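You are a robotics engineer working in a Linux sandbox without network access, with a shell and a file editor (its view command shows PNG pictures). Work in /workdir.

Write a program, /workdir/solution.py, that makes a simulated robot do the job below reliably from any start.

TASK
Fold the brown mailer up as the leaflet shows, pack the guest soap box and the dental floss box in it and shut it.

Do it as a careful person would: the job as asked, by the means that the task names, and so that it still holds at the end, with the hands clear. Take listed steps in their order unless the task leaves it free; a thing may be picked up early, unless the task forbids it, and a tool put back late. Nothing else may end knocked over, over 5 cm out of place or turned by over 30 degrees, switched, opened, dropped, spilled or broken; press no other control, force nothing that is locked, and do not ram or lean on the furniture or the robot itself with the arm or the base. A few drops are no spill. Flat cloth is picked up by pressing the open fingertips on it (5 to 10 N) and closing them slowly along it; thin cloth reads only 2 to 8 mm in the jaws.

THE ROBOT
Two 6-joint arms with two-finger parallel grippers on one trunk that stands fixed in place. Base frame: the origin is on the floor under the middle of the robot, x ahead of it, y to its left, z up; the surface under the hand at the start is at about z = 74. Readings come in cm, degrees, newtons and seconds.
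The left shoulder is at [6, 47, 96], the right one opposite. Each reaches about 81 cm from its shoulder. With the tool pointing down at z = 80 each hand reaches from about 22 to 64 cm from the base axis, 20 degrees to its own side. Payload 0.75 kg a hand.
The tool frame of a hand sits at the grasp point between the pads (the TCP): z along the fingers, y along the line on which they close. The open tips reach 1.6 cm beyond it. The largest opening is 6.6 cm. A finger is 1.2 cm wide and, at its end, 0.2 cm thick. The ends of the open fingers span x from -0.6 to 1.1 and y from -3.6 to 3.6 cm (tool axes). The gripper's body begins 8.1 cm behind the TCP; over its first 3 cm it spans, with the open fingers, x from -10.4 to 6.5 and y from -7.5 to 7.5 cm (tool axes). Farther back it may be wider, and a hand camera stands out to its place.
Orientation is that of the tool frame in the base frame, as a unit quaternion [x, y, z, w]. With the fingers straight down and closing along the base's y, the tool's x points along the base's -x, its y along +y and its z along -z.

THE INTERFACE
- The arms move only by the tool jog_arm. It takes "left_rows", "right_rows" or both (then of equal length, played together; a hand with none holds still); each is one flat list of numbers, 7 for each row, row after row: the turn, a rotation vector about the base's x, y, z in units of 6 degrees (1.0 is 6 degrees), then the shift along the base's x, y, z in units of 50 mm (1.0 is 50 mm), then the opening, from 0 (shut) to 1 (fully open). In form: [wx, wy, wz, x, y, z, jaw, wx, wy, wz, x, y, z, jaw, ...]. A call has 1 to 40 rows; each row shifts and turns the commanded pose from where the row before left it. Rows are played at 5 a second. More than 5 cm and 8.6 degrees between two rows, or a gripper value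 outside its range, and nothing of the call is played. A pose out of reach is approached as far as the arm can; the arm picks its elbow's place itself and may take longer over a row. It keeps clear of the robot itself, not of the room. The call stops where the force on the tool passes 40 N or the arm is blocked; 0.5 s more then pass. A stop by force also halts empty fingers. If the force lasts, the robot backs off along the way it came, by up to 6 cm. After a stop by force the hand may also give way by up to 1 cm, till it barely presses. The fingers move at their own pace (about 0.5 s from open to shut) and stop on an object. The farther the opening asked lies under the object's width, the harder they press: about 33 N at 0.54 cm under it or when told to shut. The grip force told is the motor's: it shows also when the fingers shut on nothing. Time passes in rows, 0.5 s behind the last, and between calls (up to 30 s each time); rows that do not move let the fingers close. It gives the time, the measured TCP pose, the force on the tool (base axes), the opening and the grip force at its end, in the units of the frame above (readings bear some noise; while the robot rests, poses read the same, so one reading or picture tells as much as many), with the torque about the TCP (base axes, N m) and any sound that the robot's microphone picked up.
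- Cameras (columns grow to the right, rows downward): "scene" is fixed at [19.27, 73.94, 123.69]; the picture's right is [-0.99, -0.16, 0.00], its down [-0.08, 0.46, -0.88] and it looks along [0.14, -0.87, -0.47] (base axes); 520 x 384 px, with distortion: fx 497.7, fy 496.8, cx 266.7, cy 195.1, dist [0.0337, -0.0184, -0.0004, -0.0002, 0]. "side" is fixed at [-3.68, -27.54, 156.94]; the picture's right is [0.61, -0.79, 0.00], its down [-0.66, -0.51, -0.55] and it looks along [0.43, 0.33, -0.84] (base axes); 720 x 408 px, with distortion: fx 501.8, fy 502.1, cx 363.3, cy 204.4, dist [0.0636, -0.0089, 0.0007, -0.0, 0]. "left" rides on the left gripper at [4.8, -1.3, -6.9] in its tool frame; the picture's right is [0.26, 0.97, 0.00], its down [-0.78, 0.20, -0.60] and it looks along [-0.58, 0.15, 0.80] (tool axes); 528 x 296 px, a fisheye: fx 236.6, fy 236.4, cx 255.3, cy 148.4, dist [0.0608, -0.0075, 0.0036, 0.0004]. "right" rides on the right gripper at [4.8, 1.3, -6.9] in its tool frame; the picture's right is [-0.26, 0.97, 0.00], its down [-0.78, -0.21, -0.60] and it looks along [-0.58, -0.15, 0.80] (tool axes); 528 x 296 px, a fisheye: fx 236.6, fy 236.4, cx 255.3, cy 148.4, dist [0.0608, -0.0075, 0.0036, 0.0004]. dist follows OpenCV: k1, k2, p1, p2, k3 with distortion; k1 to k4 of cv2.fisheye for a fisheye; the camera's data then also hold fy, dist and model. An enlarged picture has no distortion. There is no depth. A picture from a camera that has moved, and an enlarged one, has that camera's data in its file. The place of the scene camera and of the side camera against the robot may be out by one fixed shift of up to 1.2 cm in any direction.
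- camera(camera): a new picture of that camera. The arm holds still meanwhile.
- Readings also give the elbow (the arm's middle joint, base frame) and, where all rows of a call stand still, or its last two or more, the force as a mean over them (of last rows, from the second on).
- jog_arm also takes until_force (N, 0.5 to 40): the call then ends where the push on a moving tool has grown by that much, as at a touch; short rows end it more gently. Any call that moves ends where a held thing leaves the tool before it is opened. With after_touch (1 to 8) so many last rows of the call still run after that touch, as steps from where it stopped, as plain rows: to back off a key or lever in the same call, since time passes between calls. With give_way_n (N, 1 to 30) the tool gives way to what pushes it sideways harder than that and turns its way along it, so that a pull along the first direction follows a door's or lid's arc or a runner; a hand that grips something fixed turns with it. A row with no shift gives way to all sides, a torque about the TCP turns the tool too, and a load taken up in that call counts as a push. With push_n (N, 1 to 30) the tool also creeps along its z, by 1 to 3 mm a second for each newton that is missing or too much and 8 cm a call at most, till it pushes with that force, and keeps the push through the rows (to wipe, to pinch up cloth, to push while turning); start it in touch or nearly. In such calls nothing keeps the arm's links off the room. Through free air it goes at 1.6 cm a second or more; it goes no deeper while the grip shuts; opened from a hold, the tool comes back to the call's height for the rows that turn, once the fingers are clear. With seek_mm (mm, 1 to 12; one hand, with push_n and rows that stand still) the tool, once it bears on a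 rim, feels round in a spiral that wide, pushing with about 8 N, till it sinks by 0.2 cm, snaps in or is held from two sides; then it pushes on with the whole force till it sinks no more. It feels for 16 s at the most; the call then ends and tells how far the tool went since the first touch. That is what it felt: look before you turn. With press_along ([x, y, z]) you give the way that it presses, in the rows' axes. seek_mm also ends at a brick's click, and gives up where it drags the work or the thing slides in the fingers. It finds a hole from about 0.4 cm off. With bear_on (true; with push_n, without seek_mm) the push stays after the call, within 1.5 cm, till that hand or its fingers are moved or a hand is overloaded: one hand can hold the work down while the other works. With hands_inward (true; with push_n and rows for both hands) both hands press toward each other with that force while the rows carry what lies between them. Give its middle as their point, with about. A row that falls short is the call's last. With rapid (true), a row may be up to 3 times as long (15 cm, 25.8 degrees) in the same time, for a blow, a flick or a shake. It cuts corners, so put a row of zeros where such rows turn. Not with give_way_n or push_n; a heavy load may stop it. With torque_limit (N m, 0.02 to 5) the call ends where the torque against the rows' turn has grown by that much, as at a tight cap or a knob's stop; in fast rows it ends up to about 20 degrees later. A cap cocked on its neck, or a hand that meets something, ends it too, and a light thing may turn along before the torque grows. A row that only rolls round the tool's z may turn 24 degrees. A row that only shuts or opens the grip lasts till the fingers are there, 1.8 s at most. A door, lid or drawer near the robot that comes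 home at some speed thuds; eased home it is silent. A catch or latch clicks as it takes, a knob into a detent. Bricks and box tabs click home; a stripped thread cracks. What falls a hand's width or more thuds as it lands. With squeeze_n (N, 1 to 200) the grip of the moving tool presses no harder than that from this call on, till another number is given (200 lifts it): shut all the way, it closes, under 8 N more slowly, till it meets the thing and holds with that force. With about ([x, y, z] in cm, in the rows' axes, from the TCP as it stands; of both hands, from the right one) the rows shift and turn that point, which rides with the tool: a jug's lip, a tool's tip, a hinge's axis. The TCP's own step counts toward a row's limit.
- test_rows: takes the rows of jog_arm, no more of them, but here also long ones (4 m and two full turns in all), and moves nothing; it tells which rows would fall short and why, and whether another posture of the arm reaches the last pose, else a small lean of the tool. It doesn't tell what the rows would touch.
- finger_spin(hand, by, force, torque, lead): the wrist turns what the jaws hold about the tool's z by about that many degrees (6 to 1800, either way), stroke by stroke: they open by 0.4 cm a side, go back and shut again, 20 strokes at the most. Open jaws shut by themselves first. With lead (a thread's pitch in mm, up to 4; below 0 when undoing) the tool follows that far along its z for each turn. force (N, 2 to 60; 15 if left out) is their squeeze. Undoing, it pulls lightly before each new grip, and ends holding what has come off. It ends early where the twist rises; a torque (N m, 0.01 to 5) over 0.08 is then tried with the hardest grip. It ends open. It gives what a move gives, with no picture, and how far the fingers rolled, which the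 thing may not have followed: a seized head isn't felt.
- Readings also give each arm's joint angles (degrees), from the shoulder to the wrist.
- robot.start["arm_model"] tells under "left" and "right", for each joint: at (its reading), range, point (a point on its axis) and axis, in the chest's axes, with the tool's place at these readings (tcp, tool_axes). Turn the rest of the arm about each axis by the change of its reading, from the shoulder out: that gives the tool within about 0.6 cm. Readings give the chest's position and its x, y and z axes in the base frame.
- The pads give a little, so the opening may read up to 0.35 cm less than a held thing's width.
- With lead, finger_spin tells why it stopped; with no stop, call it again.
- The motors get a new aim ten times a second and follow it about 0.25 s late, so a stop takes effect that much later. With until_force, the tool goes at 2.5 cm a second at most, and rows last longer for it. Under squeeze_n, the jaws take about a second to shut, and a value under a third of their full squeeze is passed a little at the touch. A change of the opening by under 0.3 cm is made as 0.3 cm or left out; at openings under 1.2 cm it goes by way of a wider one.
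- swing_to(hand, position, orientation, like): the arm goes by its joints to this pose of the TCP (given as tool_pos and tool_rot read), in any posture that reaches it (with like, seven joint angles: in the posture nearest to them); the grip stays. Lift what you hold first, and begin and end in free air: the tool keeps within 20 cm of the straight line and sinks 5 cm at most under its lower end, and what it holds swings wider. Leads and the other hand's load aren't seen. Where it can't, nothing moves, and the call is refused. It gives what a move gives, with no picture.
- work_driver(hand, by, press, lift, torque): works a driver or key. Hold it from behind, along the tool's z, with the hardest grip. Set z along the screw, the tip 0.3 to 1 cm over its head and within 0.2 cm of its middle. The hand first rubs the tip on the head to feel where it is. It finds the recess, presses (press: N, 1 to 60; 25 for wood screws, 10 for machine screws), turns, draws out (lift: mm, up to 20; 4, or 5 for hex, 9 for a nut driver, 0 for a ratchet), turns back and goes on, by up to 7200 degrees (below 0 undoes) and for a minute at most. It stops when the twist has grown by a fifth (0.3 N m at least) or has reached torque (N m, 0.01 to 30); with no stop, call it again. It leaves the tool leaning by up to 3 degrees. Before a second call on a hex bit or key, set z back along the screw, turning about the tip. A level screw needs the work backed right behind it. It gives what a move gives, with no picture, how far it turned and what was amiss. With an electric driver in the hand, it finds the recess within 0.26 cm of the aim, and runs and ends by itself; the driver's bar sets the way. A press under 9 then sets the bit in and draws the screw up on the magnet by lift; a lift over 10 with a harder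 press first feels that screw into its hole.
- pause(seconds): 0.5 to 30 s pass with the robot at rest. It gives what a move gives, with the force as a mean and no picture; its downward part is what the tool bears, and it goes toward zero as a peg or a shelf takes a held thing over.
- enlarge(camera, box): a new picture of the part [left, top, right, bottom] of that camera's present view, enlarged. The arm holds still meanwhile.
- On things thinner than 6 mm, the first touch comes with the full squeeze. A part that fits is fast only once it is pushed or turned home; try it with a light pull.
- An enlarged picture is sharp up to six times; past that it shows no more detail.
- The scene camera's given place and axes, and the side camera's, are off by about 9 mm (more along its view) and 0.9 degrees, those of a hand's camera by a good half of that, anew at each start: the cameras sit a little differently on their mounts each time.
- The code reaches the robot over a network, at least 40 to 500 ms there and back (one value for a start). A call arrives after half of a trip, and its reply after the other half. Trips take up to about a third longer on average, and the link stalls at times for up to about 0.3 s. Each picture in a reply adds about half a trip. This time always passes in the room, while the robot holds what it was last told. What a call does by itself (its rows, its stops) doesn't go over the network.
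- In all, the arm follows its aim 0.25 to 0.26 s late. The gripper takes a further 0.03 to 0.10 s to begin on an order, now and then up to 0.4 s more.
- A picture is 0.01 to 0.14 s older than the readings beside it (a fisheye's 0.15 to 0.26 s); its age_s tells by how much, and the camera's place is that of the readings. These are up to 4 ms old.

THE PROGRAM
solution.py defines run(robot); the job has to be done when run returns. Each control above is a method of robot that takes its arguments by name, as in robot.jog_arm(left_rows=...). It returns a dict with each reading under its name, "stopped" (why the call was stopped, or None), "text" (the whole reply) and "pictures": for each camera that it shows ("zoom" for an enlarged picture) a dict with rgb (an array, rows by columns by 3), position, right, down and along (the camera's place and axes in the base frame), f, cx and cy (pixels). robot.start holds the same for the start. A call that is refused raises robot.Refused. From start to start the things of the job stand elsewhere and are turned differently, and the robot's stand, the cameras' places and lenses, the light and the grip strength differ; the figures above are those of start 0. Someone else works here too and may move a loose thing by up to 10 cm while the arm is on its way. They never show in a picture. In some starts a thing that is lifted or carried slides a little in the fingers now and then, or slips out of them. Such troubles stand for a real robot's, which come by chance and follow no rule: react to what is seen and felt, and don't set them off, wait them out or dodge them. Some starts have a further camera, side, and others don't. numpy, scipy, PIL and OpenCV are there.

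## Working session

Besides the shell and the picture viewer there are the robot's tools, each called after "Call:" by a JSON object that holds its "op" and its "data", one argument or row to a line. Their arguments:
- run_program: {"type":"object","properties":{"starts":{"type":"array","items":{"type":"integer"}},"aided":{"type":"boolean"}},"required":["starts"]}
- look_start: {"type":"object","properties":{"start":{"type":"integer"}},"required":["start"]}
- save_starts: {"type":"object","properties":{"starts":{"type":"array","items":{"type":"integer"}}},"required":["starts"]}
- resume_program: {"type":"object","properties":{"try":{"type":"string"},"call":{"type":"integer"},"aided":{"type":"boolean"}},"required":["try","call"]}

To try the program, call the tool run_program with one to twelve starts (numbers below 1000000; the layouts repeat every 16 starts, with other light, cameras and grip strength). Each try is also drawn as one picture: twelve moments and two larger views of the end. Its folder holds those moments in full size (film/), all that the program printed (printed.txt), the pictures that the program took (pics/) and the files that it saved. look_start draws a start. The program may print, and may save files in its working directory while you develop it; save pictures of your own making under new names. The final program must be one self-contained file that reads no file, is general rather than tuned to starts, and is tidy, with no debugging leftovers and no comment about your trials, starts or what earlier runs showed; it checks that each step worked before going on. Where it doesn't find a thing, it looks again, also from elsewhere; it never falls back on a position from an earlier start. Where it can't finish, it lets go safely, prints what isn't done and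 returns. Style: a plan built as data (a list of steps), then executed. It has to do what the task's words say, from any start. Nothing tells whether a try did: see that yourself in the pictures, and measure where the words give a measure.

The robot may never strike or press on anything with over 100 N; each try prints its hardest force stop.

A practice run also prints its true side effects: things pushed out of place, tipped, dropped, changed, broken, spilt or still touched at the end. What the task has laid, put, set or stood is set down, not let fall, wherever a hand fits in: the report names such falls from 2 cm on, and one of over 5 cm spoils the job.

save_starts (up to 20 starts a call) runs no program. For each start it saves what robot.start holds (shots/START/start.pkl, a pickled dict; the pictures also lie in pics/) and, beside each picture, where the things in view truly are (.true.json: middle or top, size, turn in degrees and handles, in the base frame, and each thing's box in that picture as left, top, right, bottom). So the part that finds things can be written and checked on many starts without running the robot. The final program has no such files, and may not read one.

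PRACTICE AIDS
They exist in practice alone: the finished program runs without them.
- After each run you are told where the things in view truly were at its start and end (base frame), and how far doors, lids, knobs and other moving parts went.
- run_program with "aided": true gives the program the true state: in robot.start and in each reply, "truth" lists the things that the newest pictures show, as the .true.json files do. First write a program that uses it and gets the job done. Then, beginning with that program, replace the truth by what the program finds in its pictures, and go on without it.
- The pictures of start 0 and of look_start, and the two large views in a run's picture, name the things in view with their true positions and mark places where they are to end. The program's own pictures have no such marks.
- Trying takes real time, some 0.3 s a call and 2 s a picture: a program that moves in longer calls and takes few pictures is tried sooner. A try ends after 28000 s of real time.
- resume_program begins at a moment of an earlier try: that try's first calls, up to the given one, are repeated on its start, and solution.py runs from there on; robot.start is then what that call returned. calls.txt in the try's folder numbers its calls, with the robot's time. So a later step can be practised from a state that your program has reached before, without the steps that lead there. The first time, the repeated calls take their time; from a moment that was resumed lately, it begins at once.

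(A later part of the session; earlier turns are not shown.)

```bash
cd /workdir && cat src/b_motion.py
```

```text
# ---------------------------------------------------------------- moving the arms

SLACK = vec(0.08, 0.73, 0.46, 0.2, 0.2, 0.2)          # degrees a joint trails its command
GIVE = vec(0.68, 0.21, 0.25, 0.6, 0.3, 1.5)           # degrees a joint gives per N m
ROW_SHIFT, ROW_TURN = 4.95, 8.5
FULL_SQUEEZE, GENTLE_SQUEEZE = 200, 10


class Bumped(Failed):
    """A move was stopped by force."""


class Aim:
    """A pose for a hand: where a fingertip (finger +1 or -1) or the point between both (0) is to be.

    force is what the hand is to exert there, pace the cm per row on the way, rows the least rows."""

    def __init__(self, point, axes, opening, finger=0, force=(0, 0, 0), pace=1.5, rows=1):
        self.point, self.axes, self.opening, self.finger = vec(*point), axes, opening, finger
        self.force, self.pace, self.rows = vec(*force), pace, rows

    def tcp(self):
        return self.point - self.axes @ (TIP + (0, self.finger * self.opening / 2, 0))

    def but(self, **changes):
        return Aim(**{**vars(self), **changes})

    def moved(self, shift, **changes):
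        return self.but(point=self.point + shift, **changes)

    def backed(self, distance, **changes):
        """The same pose, drawn back along the fingers."""
        return self.moved(-distance * self.axes[:, 2], **{'force': (0, 0, 0), **changes})

    def by_finger(self, finger):
        return self.moved(self.axes[:, 1] * (finger - self.finger) * self.opening / 2, finger=finger)

    def rows_to(self, goal):
        start = self.by_finger(goal.finger)
        angle = np.linalg.norm(to_rotvec(goal.axes @ self.axes.T))
        return int(np.ceil(max(np.linalg.norm(goal.point - start.point) / goal.pace, angle / 6.5, goal.rows) - 1e-6))

    def toward(self, goal, part):
        start = self.by_finger(goal.finger)
        return goal.but(axes=from_rotvec(part * to_rotvec(goal.axes @ self.axes.T)) @ self.axes,
                        **{key: (1 - part) * getattr(start, key) + part * getattr(goal, key)
                           for key in ('point', 'opening', 'force')})


def hand_balls(hand, opening):
    """Balls (x, y, z, radius) in the tool frame that cover a hand and its wrist."""
    w = opening / 2
    balls = [(5.4, -1.4 * SIDE[hand], -8.3, 1.8), (-9.8, 0, -11.6, 3.3), (-6, 0, -11.6, 3.3),
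             (-0.5, 0, -12, 4.3), (-0.5, 0, -16, 4.3), (0, 0, -20, 4.3)]
    for s in (1, -1):
        balls += [(0.3, s * (w + 0.2), 1.0, 0.8), (0.2, s * (w + 0.6), -0.8, 1.6), (0, s * (w + 1.2), -3.2, 2.5),
                  (0, s * (w + 1.7), -6, 3.0), (-0.2, s * 3.0, -9.2, 2.5), (-0.2, s * 6.0, -9.2, 2.5)]
    return np.array(balls)


class Arm:
    """Turns true poses into rows, allowing for the joints' offsets, slack, sag and give."""

    def __init__(self, hand, reply):
        self.hand = hand
        self.offsets = np.zeros(6)
        self.trim = np.zeros(6)
        self.sense = np.zeros(6)
        self.squeeze = FULL_SQUEEZE
        self.read(reply)
        self.forget_command()

    def read(self, reply):
        hand = self.hand
        self.tcp = np.array(reply[hand + '_tool_pos'])
        self.tool = Rotation.from_quat(reply[hand + '_tool_rot']).as_matrix()
        self.force = np.array(reply[hand + '_wrist_force'])
        self.width = reply[hand + '_grip_width']
        q = np.delete(reply[hand + '_joint angles'], 2)
        position, tool, axes, places = forward(hand, q)
        slopes = np.vstack([np.radians(np.cross(axes, position - places)).T * 8, axes.T * 0.8, np.eye(6)])
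        misfit = np.r_[(self.tcp - position) * 8, to_rotvec(self.tool @ tool.T) * 0.8, np.zeros(6)]
        self.reading = q + np.linalg.lstsq(slopes, misfit, rcond=None)[0]

    @property
    def joints(self):
        return self.reading + self.offsets

    def pose(self, finger=0, q=None):
        """Where the hand truly is, or would be at joint angles q."""
        position, tool = forward(self.hand, self.joints if q is None else q)[:2]
        return Aim(position + tool @ TIP, tool, self.width).by_finger(finger)

    def forget_command(self, q=None):
        """Takes the arm to be commanded to true joint angles q, or to where it stands."""
        self.wanted = self.joints if q is None else q
        self.aim, self.goal = self.pose(q=self.wanted), self.wanted - self.offsets
        self.trim, self.sense = np.zeros(6), np.zeros(6)
        self.command = self.command_for(self.goal - self.sag(self.goal))

    def command_for(self, q):
        return forward(self.hand, np.clip(q, JOINT_LOW - 1.5, JOINT_HIGH + 1.5))[:2]

    def correct(self, offsets):
        """Takes new joint offsets, without moving."""
        self.wanted = self.wanted + offsets - self.offsets
        self.offsets = offsets
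        self.aim = self.pose(q=self.wanted)

    def sag(self, q):
        _, tool, _, places = forward(self.hand, q)
        elbow, wrist = places[2:4] - places[0]
        moment = (0.82 * elbow + 1.25 * wrist + 7.2 * tool[:, 2])[:2] @ unit(wrist[:2]) * 0.0981
        return vec(0, 0.195 * moment, 0, 0, 0, 0)

    def solve(self, aim, like):
        """The joint angles for a pose that lie nearest to like, and how far they are from possible."""
        sets, short = inverse(self.hand, aim.tcp(), aim.axes)
        q = min((like + wrap(q - like) for q in sets), key=lambda q: np.abs(q - like).sum())
        return q, short + np.abs(q - np.clip(q, JOINT_LOW, JOINT_HIGH)).max() / 10

    def strain(self, aims, like):
        """How far from possible it is to go through some poses, beginning with joint angles near like."""
        q, worst = self.solve(aims[0], like)
        for before, after in zip(aims, aims[1:]):
            for part in (0.33, 0.67, 1):
                q, excess = self.solve(before.toward(after, part), q)
                worst = max(worst, excess)
        return worst

    def posture(self, aims):
        """The joint angles at the first pose from which all the others are best reached in one go."""
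        return min(inverse(self.hand, aims[0].tcp(), aims[0].axes)[0], key=lambda q: 1000 * self.strain(aims, q)
                   + np.abs(q - self.wanted).max() + 120 * (q[4] * self.wanted[4] < 0))

    def row(self, q, opening, force):
        """The row that brings the true joint angles to q, pressing with force."""
        position, tool, axes, places = forward(self.hand, q)
        torque = np.cross(axes, position + tool @ TIP - places) @ force / 100
        goal = q - self.offsets + self.trim
        self.sense = np.clip(self.sense + (goal - self.goal) / 0.08, -1, 1)
        self.wanted, self.goal = q, goal
        position, tool = self.command_for(goal + GIVE * torque + SLACK * self.sense - self.sag(q))
        shift, spin = position - self.command[0], to_rotvec(tool @ self.command[1].T)
        part = 1 / max(1, np.linalg.norm(shift) / ROW_SHIFT, np.linalg.norm(spin) / ROW_TURN)
        self.behind = part < 1
        self.command = (self.command[0] + part * shift, from_rotvec(part * spin) @ self.command[1])
        return [*(part * spin / 6), *(part * shift / 5), np.clip(opening / FULL_OPEN, 0, 1)]

    def balls(self, q, opening):
        position, tool, _, places = forward(self.hand, q)
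        balls = hand_balls(self.hand, opening)
        balls[:, :3] = balls[:, :3] @ tool.T + position
        return np.vstack([balls, [(*(places[3] + part * (places[2] - places[3])), 4) for part in (0.2, 0.4, 0.6)]])


def apart(balls, others):
    """For each of some balls, the gap to the nearest of some others."""
    return (np.linalg.norm(balls[:, None, :3] - others[None, :, :3], axis=2) - others[:, 3]).min(1) - balls[:, 3]


def clearance(balls, others):
    """The least gap between some balls and other balls, the table and the robot's own deck."""
    deck = np.hypot(np.maximum(balls[:, 0] - 17.5, 0), np.maximum(balls[:, 2] - 84.5, 0))
    return min(apart(balls, others).min(), (np.minimum(deck, balls[:, 2] - TABLE) - balls[:, 3]).min())


class Arms:
    """Both arms: straight strokes through poses, and free travel that keeps clear of things."""

    def __init__(self, robot):
        self.robot = robot
        self.arms = {hand: Arm(hand, robot.start) for hand in SIDE}
        self.heard = ''

    def __getitem__(self, hand):
        return self.arms[hand]

    def take(self, reply):
        self.heard += reply['text']
        for arm in self.arms.values():
            arm.read(reply)

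    def wait(self, seconds):
        self.take(self.robot.pause(seconds=seconds))

    def anchor(self, hand, q=None):
        """Rows only add to the commanded pose; this sets it outright, by the joints: to q or to where the hand is."""
        arm = self[hand]
        arm.forget_command(q)
        self.take(self.robot.swing_to(hand=hand, position=arm.command[0].tolist(),
                                      orientation=Rotation.from_matrix(arm.command[1]).as_quat().tolist(),
                                      like=np.insert(arm.goal, 2, 0).tolist()))

    def play(self, tracks, **options):
        """Plays, for each hand, a list of (joint angles, opening, force)."""
        done = 0
        while done < max(map(len, tracks.values())) or any(self[hand].behind for hand in tracks):
            rows, count = {hand + '_rows': [] for hand in tracks}, 0
            while count < 40 and (done + count < max(map(len, tracks.values()))
                                  or any(self[hand].behind for hand in tracks)):
                for hand, track in tracks.items():
                    rows[hand + '_rows'] += map(float, self[hand].row(*track[min(done + count, len(track) - 1)]))
                count += 1
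            reply = self.robot.jog_arm(**rows, squeeze_n=min(self[hand].squeeze for hand in tracks), **options)
            self.take(reply)
            if reply['stopped']:
                meant = {hand: (arm.aim, arm.wanted) for hand, arm in self.arms.items()}
                for arm in self.arms.values():
                    arm.forget_command()
                if 'left the tool' not in reply['stopped']:
                    raise Bumped(reply['stopped'])
                count = min(count, int(re.search(r'row (\d+)|$', reply['stopped'])[1] or count))
                for hand, (aim, wanted) in meant.items():
                    self[hand].aim = aim
                    tracks.setdefault(hand, [(wanted, aim.opening, aim.force)])
            elif 'out of reach' in reply['text']:
                if max(map(float, re.findall(r'short by ([\d.]+) cm', reply['text'])), default=9) > 1.5:
                    for hand in tracks:
                        self.anchor(hand)
                    raise Bumped('a pose was out of reach')
                for hand in tracks:
                    aim = self[hand].aim
                    self.anchor(hand, self[hand].wanted)
                    self[hand].aim = aim
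            done += count

    def stroke(self, paths, **options):
        """Moves hands in straight lines through their poses, keeping in step pose by pose."""
        tracks = {hand: [] for hand in paths}
        for index in range(max(map(len, paths.values()))):
            goals = {hand: path[min(index, len(path) - 1)] for hand, path in paths.items()}
            count = max(self[hand].aim.rows_to(goals[hand]) for hand, path in paths.items() if index < len(path))
            for hand, goal in goals.items():
                arm, track = self[hand], tracks[hand]
                for k in range(count):
                    aim = arm.aim.toward(goal, (k + 1) / count)
                    track.append((arm.solve(aim, track[-1][0] if track else arm.wanted)[0], aim.opening, aim.force))
                arm.aim = goal
        self.play(tracks, **options)

    def settle(self, *hands, within=0.15):
        """Trims hands in free air till they read where they are meant to be."""
        for _ in range(2):
            off = [hand for hand in hands
                   if np.linalg.norm(self[hand].pose(self[hand].aim.finger).point - self[hand].aim.point) > within]
            if not off:
                break
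            for hand in off:
                error = self[hand].wanted - self[hand].joints
                self[hand].trim += 0.7 * np.clip(error, -1, 1) * (np.abs(error) > (0.06, 0.06, 0.1, 0.25, 0.15, 0.4))
            self.stroke({hand: [self[hand].aim.but(rows=1)] for hand in off})

    def route(self, hand, goal, opening, obstacles):
        """A joint path from where the hand is to the joint angles goal, bowed as far as it needs to keep clear."""
        arm = self[hand]
        start = arm.wanted
        ends = [forward(hand, q)[3][3] for q in (start, goal)]
        widest = max(opening, arm.aim.opening)
        need = min(2.0, *(clearance(arm.balls(q, widest), obstacles) - 0.3 for q in (start, goal)))

        def joints_at(part, bow):
            wrist = ends[0] + part * (ends[1] - ends[0]) + bow * min(1, 1.6 * sin(180 * part))
            late = np.clip((part - 0.15) / 0.7, 0, 1) if bow.any() else part
            return np.r_[inverse(hand, wrist + WRIST_TO_TCP * UP, np.eye(3))[0][0][:3],
                         (start + late * (goal - start))[3:]]

        best = None
        for back, out, up in [(0, 0, 0), (0, 0, 4), (0, 4, 4), (0, 0, 9), (0, 8, 8), (4, 4, 14), (0, 14, 14),
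                              (6, 10, 22), (0, 20, 24)]:
            bow = vec(-back, SIDE[hand] * out, up)
            gap = min(clearance(arm.balls(joints_at(part, bow), widest), obstacles) for part in np.linspace(0, 1, 25))
            if best is None or gap > best[0]:
                best = (gap, bow)
            if gap >= need:
                break
        parts = np.linspace(0, 1, 41)
        path = [joints_at(part, best[1]) for part in parts]
        poses = [forward(hand, q)[:2] for q in path]
        effort = np.cumsum([0] + [max(np.linalg.norm(b[0] - a[0]) / 4, np.linalg.norm(to_rotvec(b[1] @ a[1].T)) / 7.8,
                                      np.abs(q - p).max() / 12, 1e-6)
                                  for a, b, p, q in zip(poses, poses[1:], path, path[1:])])
        steps = np.linspace(0, effort[-1], int(effort[-1]) + 2)[1:]
        return [joints_at(part, best[1]) for part in np.interp(steps, effort, parts)]

    def travel(self, paths, obstacles):
        """Takes hands through free air to the first pose of their paths; in turn if they would meet on the way."""
        goals = {hand: self[hand].posture(path) for hand, path in paths.items()}

        def way(hand, other_at):
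            near = np.vstack([obstacles, self[OTHER[hand]].balls(other_at, self[OTHER[hand]].aim.opening)])
            return self.route(hand, goals[hand], paths[hand][0].opening, near)

        def gap(legs):
            at, gaps = {hand: self[hand].wanted for hand in SIDE}, [1.5]
            for leg in legs:
                for k in range(max(map(len, leg.values()))):
                    at.update({hand: route[min(k, len(route) - 1)] for hand, route in leg.items()})
                    gaps.append(apart(*(self[hand].balls(at[hand], FULL_OPEN) for hand in SIDE)).min())
            return min(gaps)

        choices = [[{hand: way(hand, goals.get(OTHER[hand], self[OTHER[hand]].wanted)) for hand in paths}]]
        if len(paths) == 2 and gap(choices[0]) < 1.5:
            choices += [[{hand: way(hand, self[OTHER[hand]].wanted)}, {OTHER[hand]: choices[0][0][OTHER[hand]]}]
                        for hand in SIDE]
        for leg in max(choices, key=gap):
            self.cross(leg, {hand: path[0].opening for hand, path in paths.items()})
        for hand, path in paths.items():
            self[hand].aim = path[0]

    def cross(self, routes, openings):
        """Plays joint paths; where a wrist passes through straight, which rows cannot steer, it goes by its joints."""
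        while routes:
            count = min((k for route in routes.values() for k, q in enumerate(route) if abs(q[4]) < 10), default=999)
            for hand in routes:
                self[hand].trim = np.zeros(6)
            if count:
                self.play({hand: [(q, openings[hand], np.zeros(3)) for q in route[:count]] for hand, route in routes.items()})
            routes = {hand: route[count:] for hand, route in routes.items() if route[count:]}
            for hand, route in list(routes.items()):
                if abs(route[0][4]) < 10:
                    past = min([k for k, q in enumerate(route) if abs(q[4]) >= 10] + [len(route) - 1, 4])
                    self.anchor(hand, route[past])
                    routes[hand] = route[past + 1:]
            routes = {hand: route for hand, route in routes.items() if route}
```

```bash
cd /workdir && cat src/c_vision.py
```

```text
# ---------------------------------------------------------------- seeing

CALIBRATION_DOUBT = np.tile(np.r_[[1.5] * 6, [0.4] * 3, [0.5] * 3], 2)     # per hand: joints, camera place, turn
VIEW_DOUBT = np.r_[[0.06] * 3, [0.2] * 3]
SURE_SHARE = 0.6
CLEAR_SIGHT = vec(-0.38, 0.08, 0.92)                                       # tool axes: just past the fingertips


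def depth_inside(outline, points):
    """How far points lie inside a convex outline (below 0 outside)."""
    sides = np.roll(outline, -1, 0) - outline
    normals = np.c_[sides[:, 1], -sides[:, 0]] / np.linalg.norm(sides, axis=1)[:, None]
    return ((outline * normals).sum(1) - points[..., :2] @ normals.T).min(-1)


def blank_edges(gap=0.5):
    """Points along the blank's cut edges: place, outward normal and panel number."""
    found = []
    for number, panel in enumerate(PANELS.values()):
        for a, b in zip(panel['outline'], np.roll(panel['outline'], -1, 0)):
            length, along = np.linalg.norm(b - a), unit(b - a)
            count, out = max(1, int((length - 0.2) / gap)), vec(along[1], -along[0])
            for k in range(count):
                u, v = place = a + along * (length / 2 + (k - (count - 1) / 2) * gap)
                free = all(depth_inside(p['outline'], place + 0.05 * out) < 0 for p in PANELS.values())
                tab, notch = abs(u) < 1.2 and abs(v) > 20, u < -10 and abs(v) < 1.4
                if free and not tab and not notch:
                    found.append((u, v, *out, number))
    for s in (1, -1):
        found += [(u, s * v, 0, s * out, 0) for u in (-0.6, -0.2, 0.2, 0.6) for v, out in ((8, 1), (8.44, -1))]
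        found += [(out * 1.07, s * 8.22, -out, 0, 0) for out in (1, -1)]
    found = np.array(found)
    return np.c_[found[:, :2], np.full(len(found), CARD / 2)], np.c_[found[:, 2:4], 0 * found[:, 0]], \
        found[:, 4].astype(int)


def carried_by(crease, panel):
    return panel is not None and (panel == crease or carried_by(crease, PANELS[panel]['parent']))


EDGE_PLACE, EDGE_OUT, EDGE_PANEL = blank_edges()
EDGE_CARRIED = np.array([[carried_by(crease, panel) for crease in CREASES] for panel in PANELS])[EDGE_PANEL]


def sample(image, pixels):
    pixels = pixels.astype(np.float32).reshape(len(pixels), -1, 2)
    return cv2.remap(image, pixels[..., 0], pixels[..., 1], cv2.INTER_LINEAR, borderMode=cv2.BORDER_CONSTANT)


def ramp(values, low, high):
    return np.clip((values - low) / (high - low), 0, 1)


class View:
    """A picture, where it was taken from, and what its colours say."""

    def __init__(self, picture, hand=None, reading=None):
        self.picture, self.hand, self.reading = picture, hand, reading
        self.place = vec(*picture['position'])
        left, _, right = np.linalg.svd(np.stack([picture[key] for key in ('right', 'down', 'along')], 1))
        self.axes = left @ right
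        self.nudge = np.zeros(6)
        if hand:
            tcp, tool = forward(hand, reading)[:2]
            self.mount = ((self.place - tcp) @ tool, tool.T @ self.axes)
        red, green, blue = np.moveaxis(cv2.GaussianBlur(picture['rgb'].astype(np.float32), (0, 0), 0.8) + 4, 2, 0)
        self.warmth, self.yellowness, self.light = np.log(red / green), np.log(green / blue), np.log(red + 15)
        self.card = ramp(self.warmth, -0.08, 0.1) * ramp(self.warmth + self.yellowness, 0.22, 0.38) \
            * ramp(self.yellowness, 0.1, 0.2)
        self.tint = {'guest soap box': ramp(self.warmth - self.yellowness, 0.04, 0.14) * ramp(self.warmth, 0.05, 0.13),
                     'dental floss box': ramp(-self.warmth - self.yellowness, 0.12, 0.24) * ramp(-self.yellowness, -0.05, 0.02)}
        self.table = ramp(self.yellowness - self.warmth, 0.14, 0.26) * ramp(-self.warmth, -0.03, 0.04) \
            * ramp(self.yellowness, 0, 0.09)
        grey = cv2.blur(np.abs(red - green) + np.abs(green - blue), (3, 3)) < 0.22 * green + 2
        robot = cv2.morphologyEx((grey & (green < 95)).astype(np.uint8), cv2.MORPH_OPEN, np.ones((7, 7)))
        self.open = cv2.erode(1 - robot, np.ones((7, 7)), borderValue=0).astype(np.float32)
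        self.evidence = cv2.resize((2 * self.card + sum(self.tint.values()) - 1) * self.open, None, fx=1 / 3, fy=1 / 3,
                                   interpolation=cv2.INTER_AREA)

    def locate(self, calibration):
        """Places a hand's camera by the arm's joint offsets and the camera's own."""
        tcp, self.tool, self.joint_axes, self.joint_places = forward(self.hand, self.reading + calibration[:6])
        own = calibration[6:] + self.nudge
        self.place = tcp + self.tool @ (self.mount[0] + own[:3])
        self.axes = self.tool @ from_rotvec(own[3:]) @ self.mount[1]

    def project(self, points):
        picture = self.picture
        x, y, z = np.moveaxis((points - self.place) @ self.axes, -1, 0)
        if picture.get('model') == 'fisheye':
            radius = np.hypot(x, y) + 1e-9
            angle = np.arctan2(radius, z)
            scale = angle * np.polyval([*picture['dist'][::-1], 1], angle ** 2) / radius
        else:
            z = np.maximum(z, 0.01)
            k1, k2 = picture.get('dist', (0, 0))[:2]
            scale = np.polyval([k2, k1, 1], np.minimum((x * x + y * y) / z ** 2, 1.5)) / z
        return np.stack([picture['f'] * x * scale + picture['cx'],
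                         picture.get('fy', picture['f']) * y * scale + picture['cy']], -1)


class Edges:
    """The mailer's cut edges as one view should show them."""

    def __init__(self, view, frames):
        axes, shifts = (np.array(part) for part in zip(*frames.values()))
        own = axes[EDGE_PANEL]
        middle = np.einsum('nij,nj->ni', own, EDGE_PLACE) + shifts[EDGE_PANEL]
        out = np.einsum('nij,nj->ni', own, EDGE_OUT)
        face = own[:, :, 2] * np.sign(((view.place - middle) * own[:, :, 2]).sum(1))[:, None]
        points = middle + face * CARD / 2
        distance = np.linalg.norm(points - view.place, axis=1)
        rays = (points - view.place) / distance[:, None]
        hidden, backed = np.zeros((2, len(points)), bool)
        for number, panel in enumerate(PANELS.values()):
            eye, local = (view.place - shifts[number]) @ axes[number], rays @ axes[number]
            reach = (CARD / 2 - eye[2]) / (local[:, 2] + 1e-9)
            within = depth_inside(panel['outline'], eye + local * reach[:, None])
            met = (within > -0.25) & (reach > 0) & (EDGE_PANEL != number)
            hidden |= met & (reach < distance - 0.1)
            backed |= met
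        pixels = view.project(points)
        self.index = np.nonzero(~hidden & (sample(view.open, pixels)[:, 0] > 0.5) & ((rays * face).sum(1) < -0.12))[0]
        self.points, self.pixels, self.backed, out, face = (
            part[self.index] for part in (points, pixels, backed, out, face))
        slopes = np.stack([(view.project(self.points + 0.01 * e) - self.pixels) / 0.01 for e in np.eye(3)], -1)
        along = np.einsum('nij,nj->ni', slopes, np.cross(out, face))
        self.along = along / np.linalg.norm(along, axis=1)[:, None]
        across = self.along[:, ::-1] * (1, -1)
        self.across = across * np.sign(np.einsum('ni,nij,nj->n', across, slopes, out))[:, None]
        self.pull = np.einsum('ni,nij->nj', self.across, slopes)
        self.cut_shows = -(self.pull * face).sum(1) * CARD > 0.8
        self.view, self.frames = view, frames

    def strength(self, reach, roughly=False):
        """How much each place across each edge looks like that edge, in steps of a pixel."""
        steps = np.arange(-reach - 5, reach + 6)
        pixels = self.pixels[:, None] + self.across[:, None] * steps[None, :, None]
        light, card, free = (sum(sample(image, pixels + k * self.along[:, None]) for k in (-1.5, 0, 1.5)) / 3
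                             for image in (self.view.light, self.view.card, self.view.open))

        def at(values, offset):
            return values[:, 5 + offset:len(steps) - 5 + offset]

        darker = (at(light, -1) - at(light, 1)) / 0.25
        shade = np.abs(darker) if roughly else np.where(self.cut_shows[:, None], np.maximum(darker, 0), np.abs(darker) * 0.7)
        colour = np.maximum(at(card, -1) - at(card, 1), 0) * 1.5
        outline = np.where(self.backed[:, None], 1, 1 - 0.75 * at(card, 5))
        return (shade + colour) * outline * at(card, -3) * np.minimum(at(free, -2), at(free, 2))

    def support(self):
        """Points for the edges that are seen less points for those that are not; each spot counts once."""
        if not len(self.index):
            return 0
        gaps = np.linalg.norm(self.pixels[:, None] - self.pixels, axis=2)
        return ((1.5 * np.tanh(1.3 * self.strength(3, True).max(1)) - 0.6) / ramp(gaps, 4, 1).sum(1)).sum()

    def misfit(self, doubt):
        """How many pixels farther out each edge is seen, looking as far as its doubt asks, and how clearly."""
        reach = int(min(2.5 * doubt.max(), 45)) + 2
        strength, steps = self.strength(reach), np.arange(-reach, reach + 1)
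        before, here, after = strength[:, :-2], strength[:, 1:-1], strength[:, 2:]
        liking = np.tanh(here) * (here >= before) * (here > after) * (here > 0.35) \
            * np.exp(-0.5 * (steps[1:-1] / (1.5 * doubt[:, None])) ** 2)
        best = (np.arange(len(here)), liking.argmax(1))
        bend = np.minimum(before[best] - 2 * here[best] + after[best], -1e-6)
        return steps[1:-1][best[1]] + 0.5 * (before[best] - after[best]) / bend * (liking[best] > 0), \
            np.tanh(here[best]) * (liking[best] > 0.05)

    def swing(self, axes, places):
        """Pixels that each edge moves outward per degree about each of some axes."""
        return np.radians(np.cross(self.points, self.pull) @ axes.T - self.pull @ np.cross(axes, places).T)

    def by_mailer(self):
        axes = np.array([UP] + [self.frames[name][0] @ PANELS[name]['axis'] for name in CREASES])
        places = np.array([own @ PANELS[name]['pivot'] + shift for name, (own, shift) in self.frames.items()])
        swing = self.swing(axes, places)
        return np.c_[self.pull[:, :2], swing[:, 0], swing[:, 1:] * EDGE_CARRIED[self.index]]

    def by_calibration(self):
        view = self.view
        return -np.c_[self.swing(view.joint_axes, view.joint_places), self.pull @ view.tool,
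                      self.swing(view.tool.T, np.tile(view.place, (3, 1)))]


def hand_slice(hand, first=0):
    return slice(first, first + 12) if hand == 'left' else slice(first + 12, first + 24)


def fit_mailer(views, guess, doubt, calibration, calibration_doubt=1e-3):
    """Fits the mailer (and the calibration, if in doubt) to the edges in some views.

    Returns the mailer, the calibration, and the share of the edges that are seen where they should be."""
    size = len(guess.state)
    prior = np.r_[guess.state, calibration, np.zeros(6 * len(views))]
    spread = np.r_[doubt, np.broadcast_to(calibration_doubt, 24), np.tile(VIEW_DOUBT, len(views))]
    values, mailer = prior.copy(), guess.copy()
    for width in (1, 1, 0.7, 0.5, 0.35, 0.25, 0.15, 0.08, 0.04, 0.02):
        normal, pull, agree = np.diag(spread ** -2.), (prior - values) / spread ** 2, []
        mailer.state = values[:size].copy()
        frames, seen = mailer.frames(), []
        for k, view in enumerate(views):
            own = slice(size + 24 + 6 * k, size + 30 + 6 * k)
            view.nudge = values[own].copy()
            view.locate(values[hand_slice(view.hand, size)])
            edges = Edges(view, frames)
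            if len(edges.index):
                slopes = np.zeros((len(edges.index), len(values)))
                slopes[:, :size] = edges.by_mailer()
                slopes[:, hand_slice(view.hand, size)] = edges.by_calibration()
                slopes[:, own] = slopes[:, hand_slice(view.hand, size)][:, 6:]
                leeway = np.minimum(width * np.linalg.norm(slopes * spread, axis=1), 18) + 1
                seen.append((slopes, leeway, *edges.misfit(leeway)))
        if not seen:
            return guess, calibration, 0.0
        slopes, leeway, misfit, clear = map(np.concatenate, zip(*seen))
        step = np.zeros(len(values))
        for scale in (2, 1.2, 0.8, 0.8):
            weights = clear / (0.4 * leeway + 0.6) ** 2 / (1 + ((misfit - slopes @ step) / (scale * leeway)) ** 2) ** 2
            step = np.linalg.solve(normal + slopes.T @ (slopes * weights[:, None]), pull + slopes.T @ (weights * misfit))
        values += step
    mailer.state = values[:size].copy()
    return mailer, values[size:size + 24], np.mean((clear > 0) & (np.abs(misfit) < 1.5))


GRID = np.stack(np.meshgrid(np.arange(0., 95), np.arange(-75., 76), TABLE, indexing='ij'), -1)[:, :, 0]


def from_above(views, image_of, height=CARD):
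    """A map of the table, one cell a centimetre: the mean of what the views show at each place."""
    votes = np.array([[sample(image, view.project(GRID + height * UP)) for image in (image_of(view) * view.open, view.open)]
                      for view in views]).sum(0)
    return votes[0] / np.maximum(votes[1], 1)


def search_blank(views):
    """The place of the flat blank that best explains where the views show card, and how well (up to 1)."""
    evidence = cv2.copyMakeBorder(from_above(views, lambda view: 2 * view.card - 1), 32, 32, 32, 32, cv2.BORDER_CONSTANT)
    best = (-1, None)
    for heading in range(-180, 180, 4):
        shape = np.zeros((65, 65), np.float32)
        for panel in PANELS.values():
            outline = panel['outline'] @ rot_z(heading)[:2, :2].T + 32
            cv2.fillConvexPoly(shape, np.round(outline[:, ::-1] * 16).astype(np.int32), 1, shift=4)
        pattern = 2 * shape - cv2.dilate(shape, np.ones((7, 7)))
        _, score, _, (column, row) = cv2.minMaxLoc(cv2.matchTemplate(evidence, pattern, cv2.TM_CCORR))
        if score / np.abs(pattern).sum() > best[0]:
            best = (score / np.abs(pattern).sum(), Mailer(*GRID[row, column, :2], heading))
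    return best[::-1]


def room_on_table(views, blank, goods):
    """For each cell of the map, how far it lies from the table's edge and from things that stand there."""
    free = (from_above(views, lambda view: view.table) > 0.6).astype(np.uint8)
    taken = [np.array([blank.at(u, v, 0) for u, v in panel['outline']]) for panel in PANELS.values()]
    for outline in taken + [good.place + corners((-4, 4), (-4, 4), (0,)) for good in goods]:
        cells = cv2.convexHull(np.round((outline - GRID[0, 0])[:, 1::-1]).astype(np.int32))
        cv2.fillConvexPoly(free, cells, 1)
    free = cv2.morphologyEx(free, cv2.MORPH_CLOSE, cv2.getStructuringElement(cv2.MORPH_ELLIPSE, (7, 7)))
    return cv2.distanceTransform(free, cv2.DIST_L2, 5) - cv2.distanceTransform(1 - free, cv2.DIST_L2, 5)


def search_good(views, name):
    """Roughly where some views show a good: a patch of its colour with table or card all round it."""
    own = cv2.blur(from_above(views, lambda view: view.tint[name], 1.4), (3, 3))
    ground = from_above(views, lambda view: np.maximum(view.table, view.card), 1.4)
    around = (cv2.blur(ground, (15, 15)) * 225 - cv2.blur(ground, (9, 9)) * 81) / 144
    _, score, _, (column, row) = cv2.minMaxLoc(cv2.blur(own, (3, 3)) * ramp(around, 0.2, 0.6))
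    return GRID[row, column] if score > 0.12 else None


def fit_good(view, name, place):
    """Fits a good's outline to one view. Returns the good and how much of that outline is filled."""
    centre = place + GOODS[name][2] / 2 * UP
    window = view.project(centre + corners((-6.5, 6.5), (-6.5, 6.5), (0,)))
    (left, top), (right, bottom) = np.clip([window.min(0), window.max(0)], 0, view.card.shape[::-1]).astype(int)
    gap = max(1, (right - left) // 90)
    part = np.s_[top:bottom:gap, left:right:gap]
    if view.tint[name][part].sum() < 20:
        return Good(name, place, 0), 0.0
    pixels = np.stack(np.mgrid[part][::-1], -1).astype(float)
    others = np.maximum.reduce([view.table[part], view.card[part]] + [view.tint[key][part] for key in GOODS if key != name])
    pale = ramp(view.light[part], 4.6, 4.9)
    evidence = np.maximum(view.tint[name][part], pale * (1 - others)) - others

    def outline(values):
        seen = view.project(Good(name, (*values[:2], place[2]), 20 * values[2]).corners())
        return ramp(depth_inside(cv2.convexHull(seen.astype(np.float32))[:, 0].astype(float), pixels), -gap, gap)

    def refined(values, reach, rounds):
        return minimize(lambda v: -(outline(v) * evidence).sum(), values, method='Nelder-Mead',
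                        options=dict(initial_simplex=values + reach * np.eye(4, 3), maxfev=rounds))

    best = min((refined(vec(*place[:2], heading / 20), 1, 40) for heading in (0, 45, 90, 135)), key=lambda fit: fit.fun)
    values = refined(best.x, 0.3, 50).x
    return Good(name, (*values[:2], place[2]), 20 * values[2]), \
        (outline(values) * evidence).sum() / max(outline(values).sum(), 1)


def rim(outline, count=36):
    """Points round an outline, its corners among them."""
    steps = np.minimum(np.arange(count) / (count // len(outline)), len(outline))
    return [np.interp(steps, range(len(outline) + 1), [*column, column[0]]) for column in outline.T]


RIMS = np.array([rim(panel['outline']) for panel in PANELS.values()])


def coverage(views, frames):
    """The card less the other things (cm2) that the views show inside the mailer's outline."""
    axes, shifts = (np.array(part) for part in zip(*frames.values()))
    rims, total = np.einsum('pij,pjn->pni', axes[:, :, :2], RIMS) + shifts[:, None], 0
    for view in views:
        mask = np.zeros(view.evidence.shape, np.uint8)
        for ring in np.clip((view.project(rims) - 1) / 3 * 16, -9999, 9999).astype(np.int32):
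            cv2.fillPoly(mask, [ring], 1, shift=4)
        total += view.evidence[mask > 0].sum() / 9
    return total


def likeness(views, mailer):
    """How well a shape of the mailer explains some views, by its outline and its edges."""
    frames = mailer.frames()
    return coverage(views, frames) + sum(Edges(view, frames).support() for view in views)


def other_shapes(mailer, part):
    """The mailer with one part folded in all the ways it can be; a side is three creases."""
    if part in SIDE:
        names = [f'{part} {name}' for name in ('outer', 'top', 'inner')]
        settings = [(outer, share * curl, (1 - share) * curl) for outer in range(0, 91, 6)
                    for curl, share in zip(range(0, 181, 12), np.linspace(0.3, 0.5, 16)) if outer < 70 or curl > 130]
    else:
        step = 4 if 'ear' in part or 'wing' in part else 2.5
        names, settings = [part], np.arange(0, 93 if part == 'lid' else 131, step)[:, None]
    return [mailer.but(dict(zip(names, setting))) for setting in settings]


def other_place(views, mailer):
    """The mailer moved to where its outline covers the most card."""
    def moved(step):
        twin = mailer.copy()
        twin.state[:3] += step * (1, 1, 5)
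        return twin

    def misfit(step):
        return -coverage(views, moved(step).frames())

    starts = sorted(corners(range(-12, 13, 4), range(-12, 13, 4), range(-8, 9, 4)), key=misfit)[:4]
    return moved(min((minimize(misfit, start, method='Nelder-Mead',
                               options=dict(initial_simplex=start + 2 * np.eye(4, 3), maxfev=60)) for start in starts),
                     key=lambda fit: fit.fun).x)


def doubts(place, heading, creases):
    return np.r_[place, place, heading, np.full(len(CREASES), creases)]


class Eyes:
    """The hand cameras, and what has been learnt about them and the arms."""

    def __init__(self, robot, arms):
        self.robot, self.arms = robot, arms
        self.calibration = np.zeros(24)

    def view(self, hand):
        view = View(self.robot.camera(camera=hand)['pictures'][hand], hand, self.arms[hand].reading)
        view.locate(self.calibration[hand_slice(hand)])
        return view

    def calibrate(self, views, guess):
        mailer, self.calibration, share = fit_mailer(views, guess, doubts(1.5, 4, 0.01), np.zeros(24), CALIBRATION_DOUBT)
        for hand in SIDE:
            self.arms[hand].correct(self.calibration[hand_slice(hand)][:6])
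        return mailer, share

    def spot(self, hand, name, near=None):
        """A good as a hand's camera sees it now, near a place or anywhere on the table; None if it does not."""
        view = self.view(hand)
        place = search_good([view], name) if near is None else near
        if place is not None:
            good, filled = fit_good(view, name, place)
            if filled > 0.6 and sample(view.open, view.project(good.corners())).mean() > 0.45:
                return good
        return None

    def track(self, views, guess, unsure=(), hidden=()):
        """The mailer as it is seen, given how it is expected, which parts may be otherwise and which do not show."""
        doubt = doubts(0.6, 3, [0.3 if crease in hidden else 4 for crease in CREASES])

        def fitted(start):
            mailer, _, share = fit_mailer(views, start, doubt, self.calibration)
            return likeness(views, mailer), share, mailer

        def better(best, start):
            if np.all(np.abs(start.state - best[2].state) < doubts(0.3, 2, 5)):
                return best
            rival = fitted(start)
            return rival if rival[0] > best[0] + 4 else best

        best = fitted(guess)
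        for _ in range(3):
            before = best
            for part in unsure:
                best = better(best, max(other_shapes(best[2], part), key=lambda shape: likeness(views, shape)))
            if best[1] < SURE_SHARE:
                best = better(best, other_place(views, best[2]))
                best = better(best, other_place(views, guess))
            if best is before:
                break
        return best[2], best[1]
```

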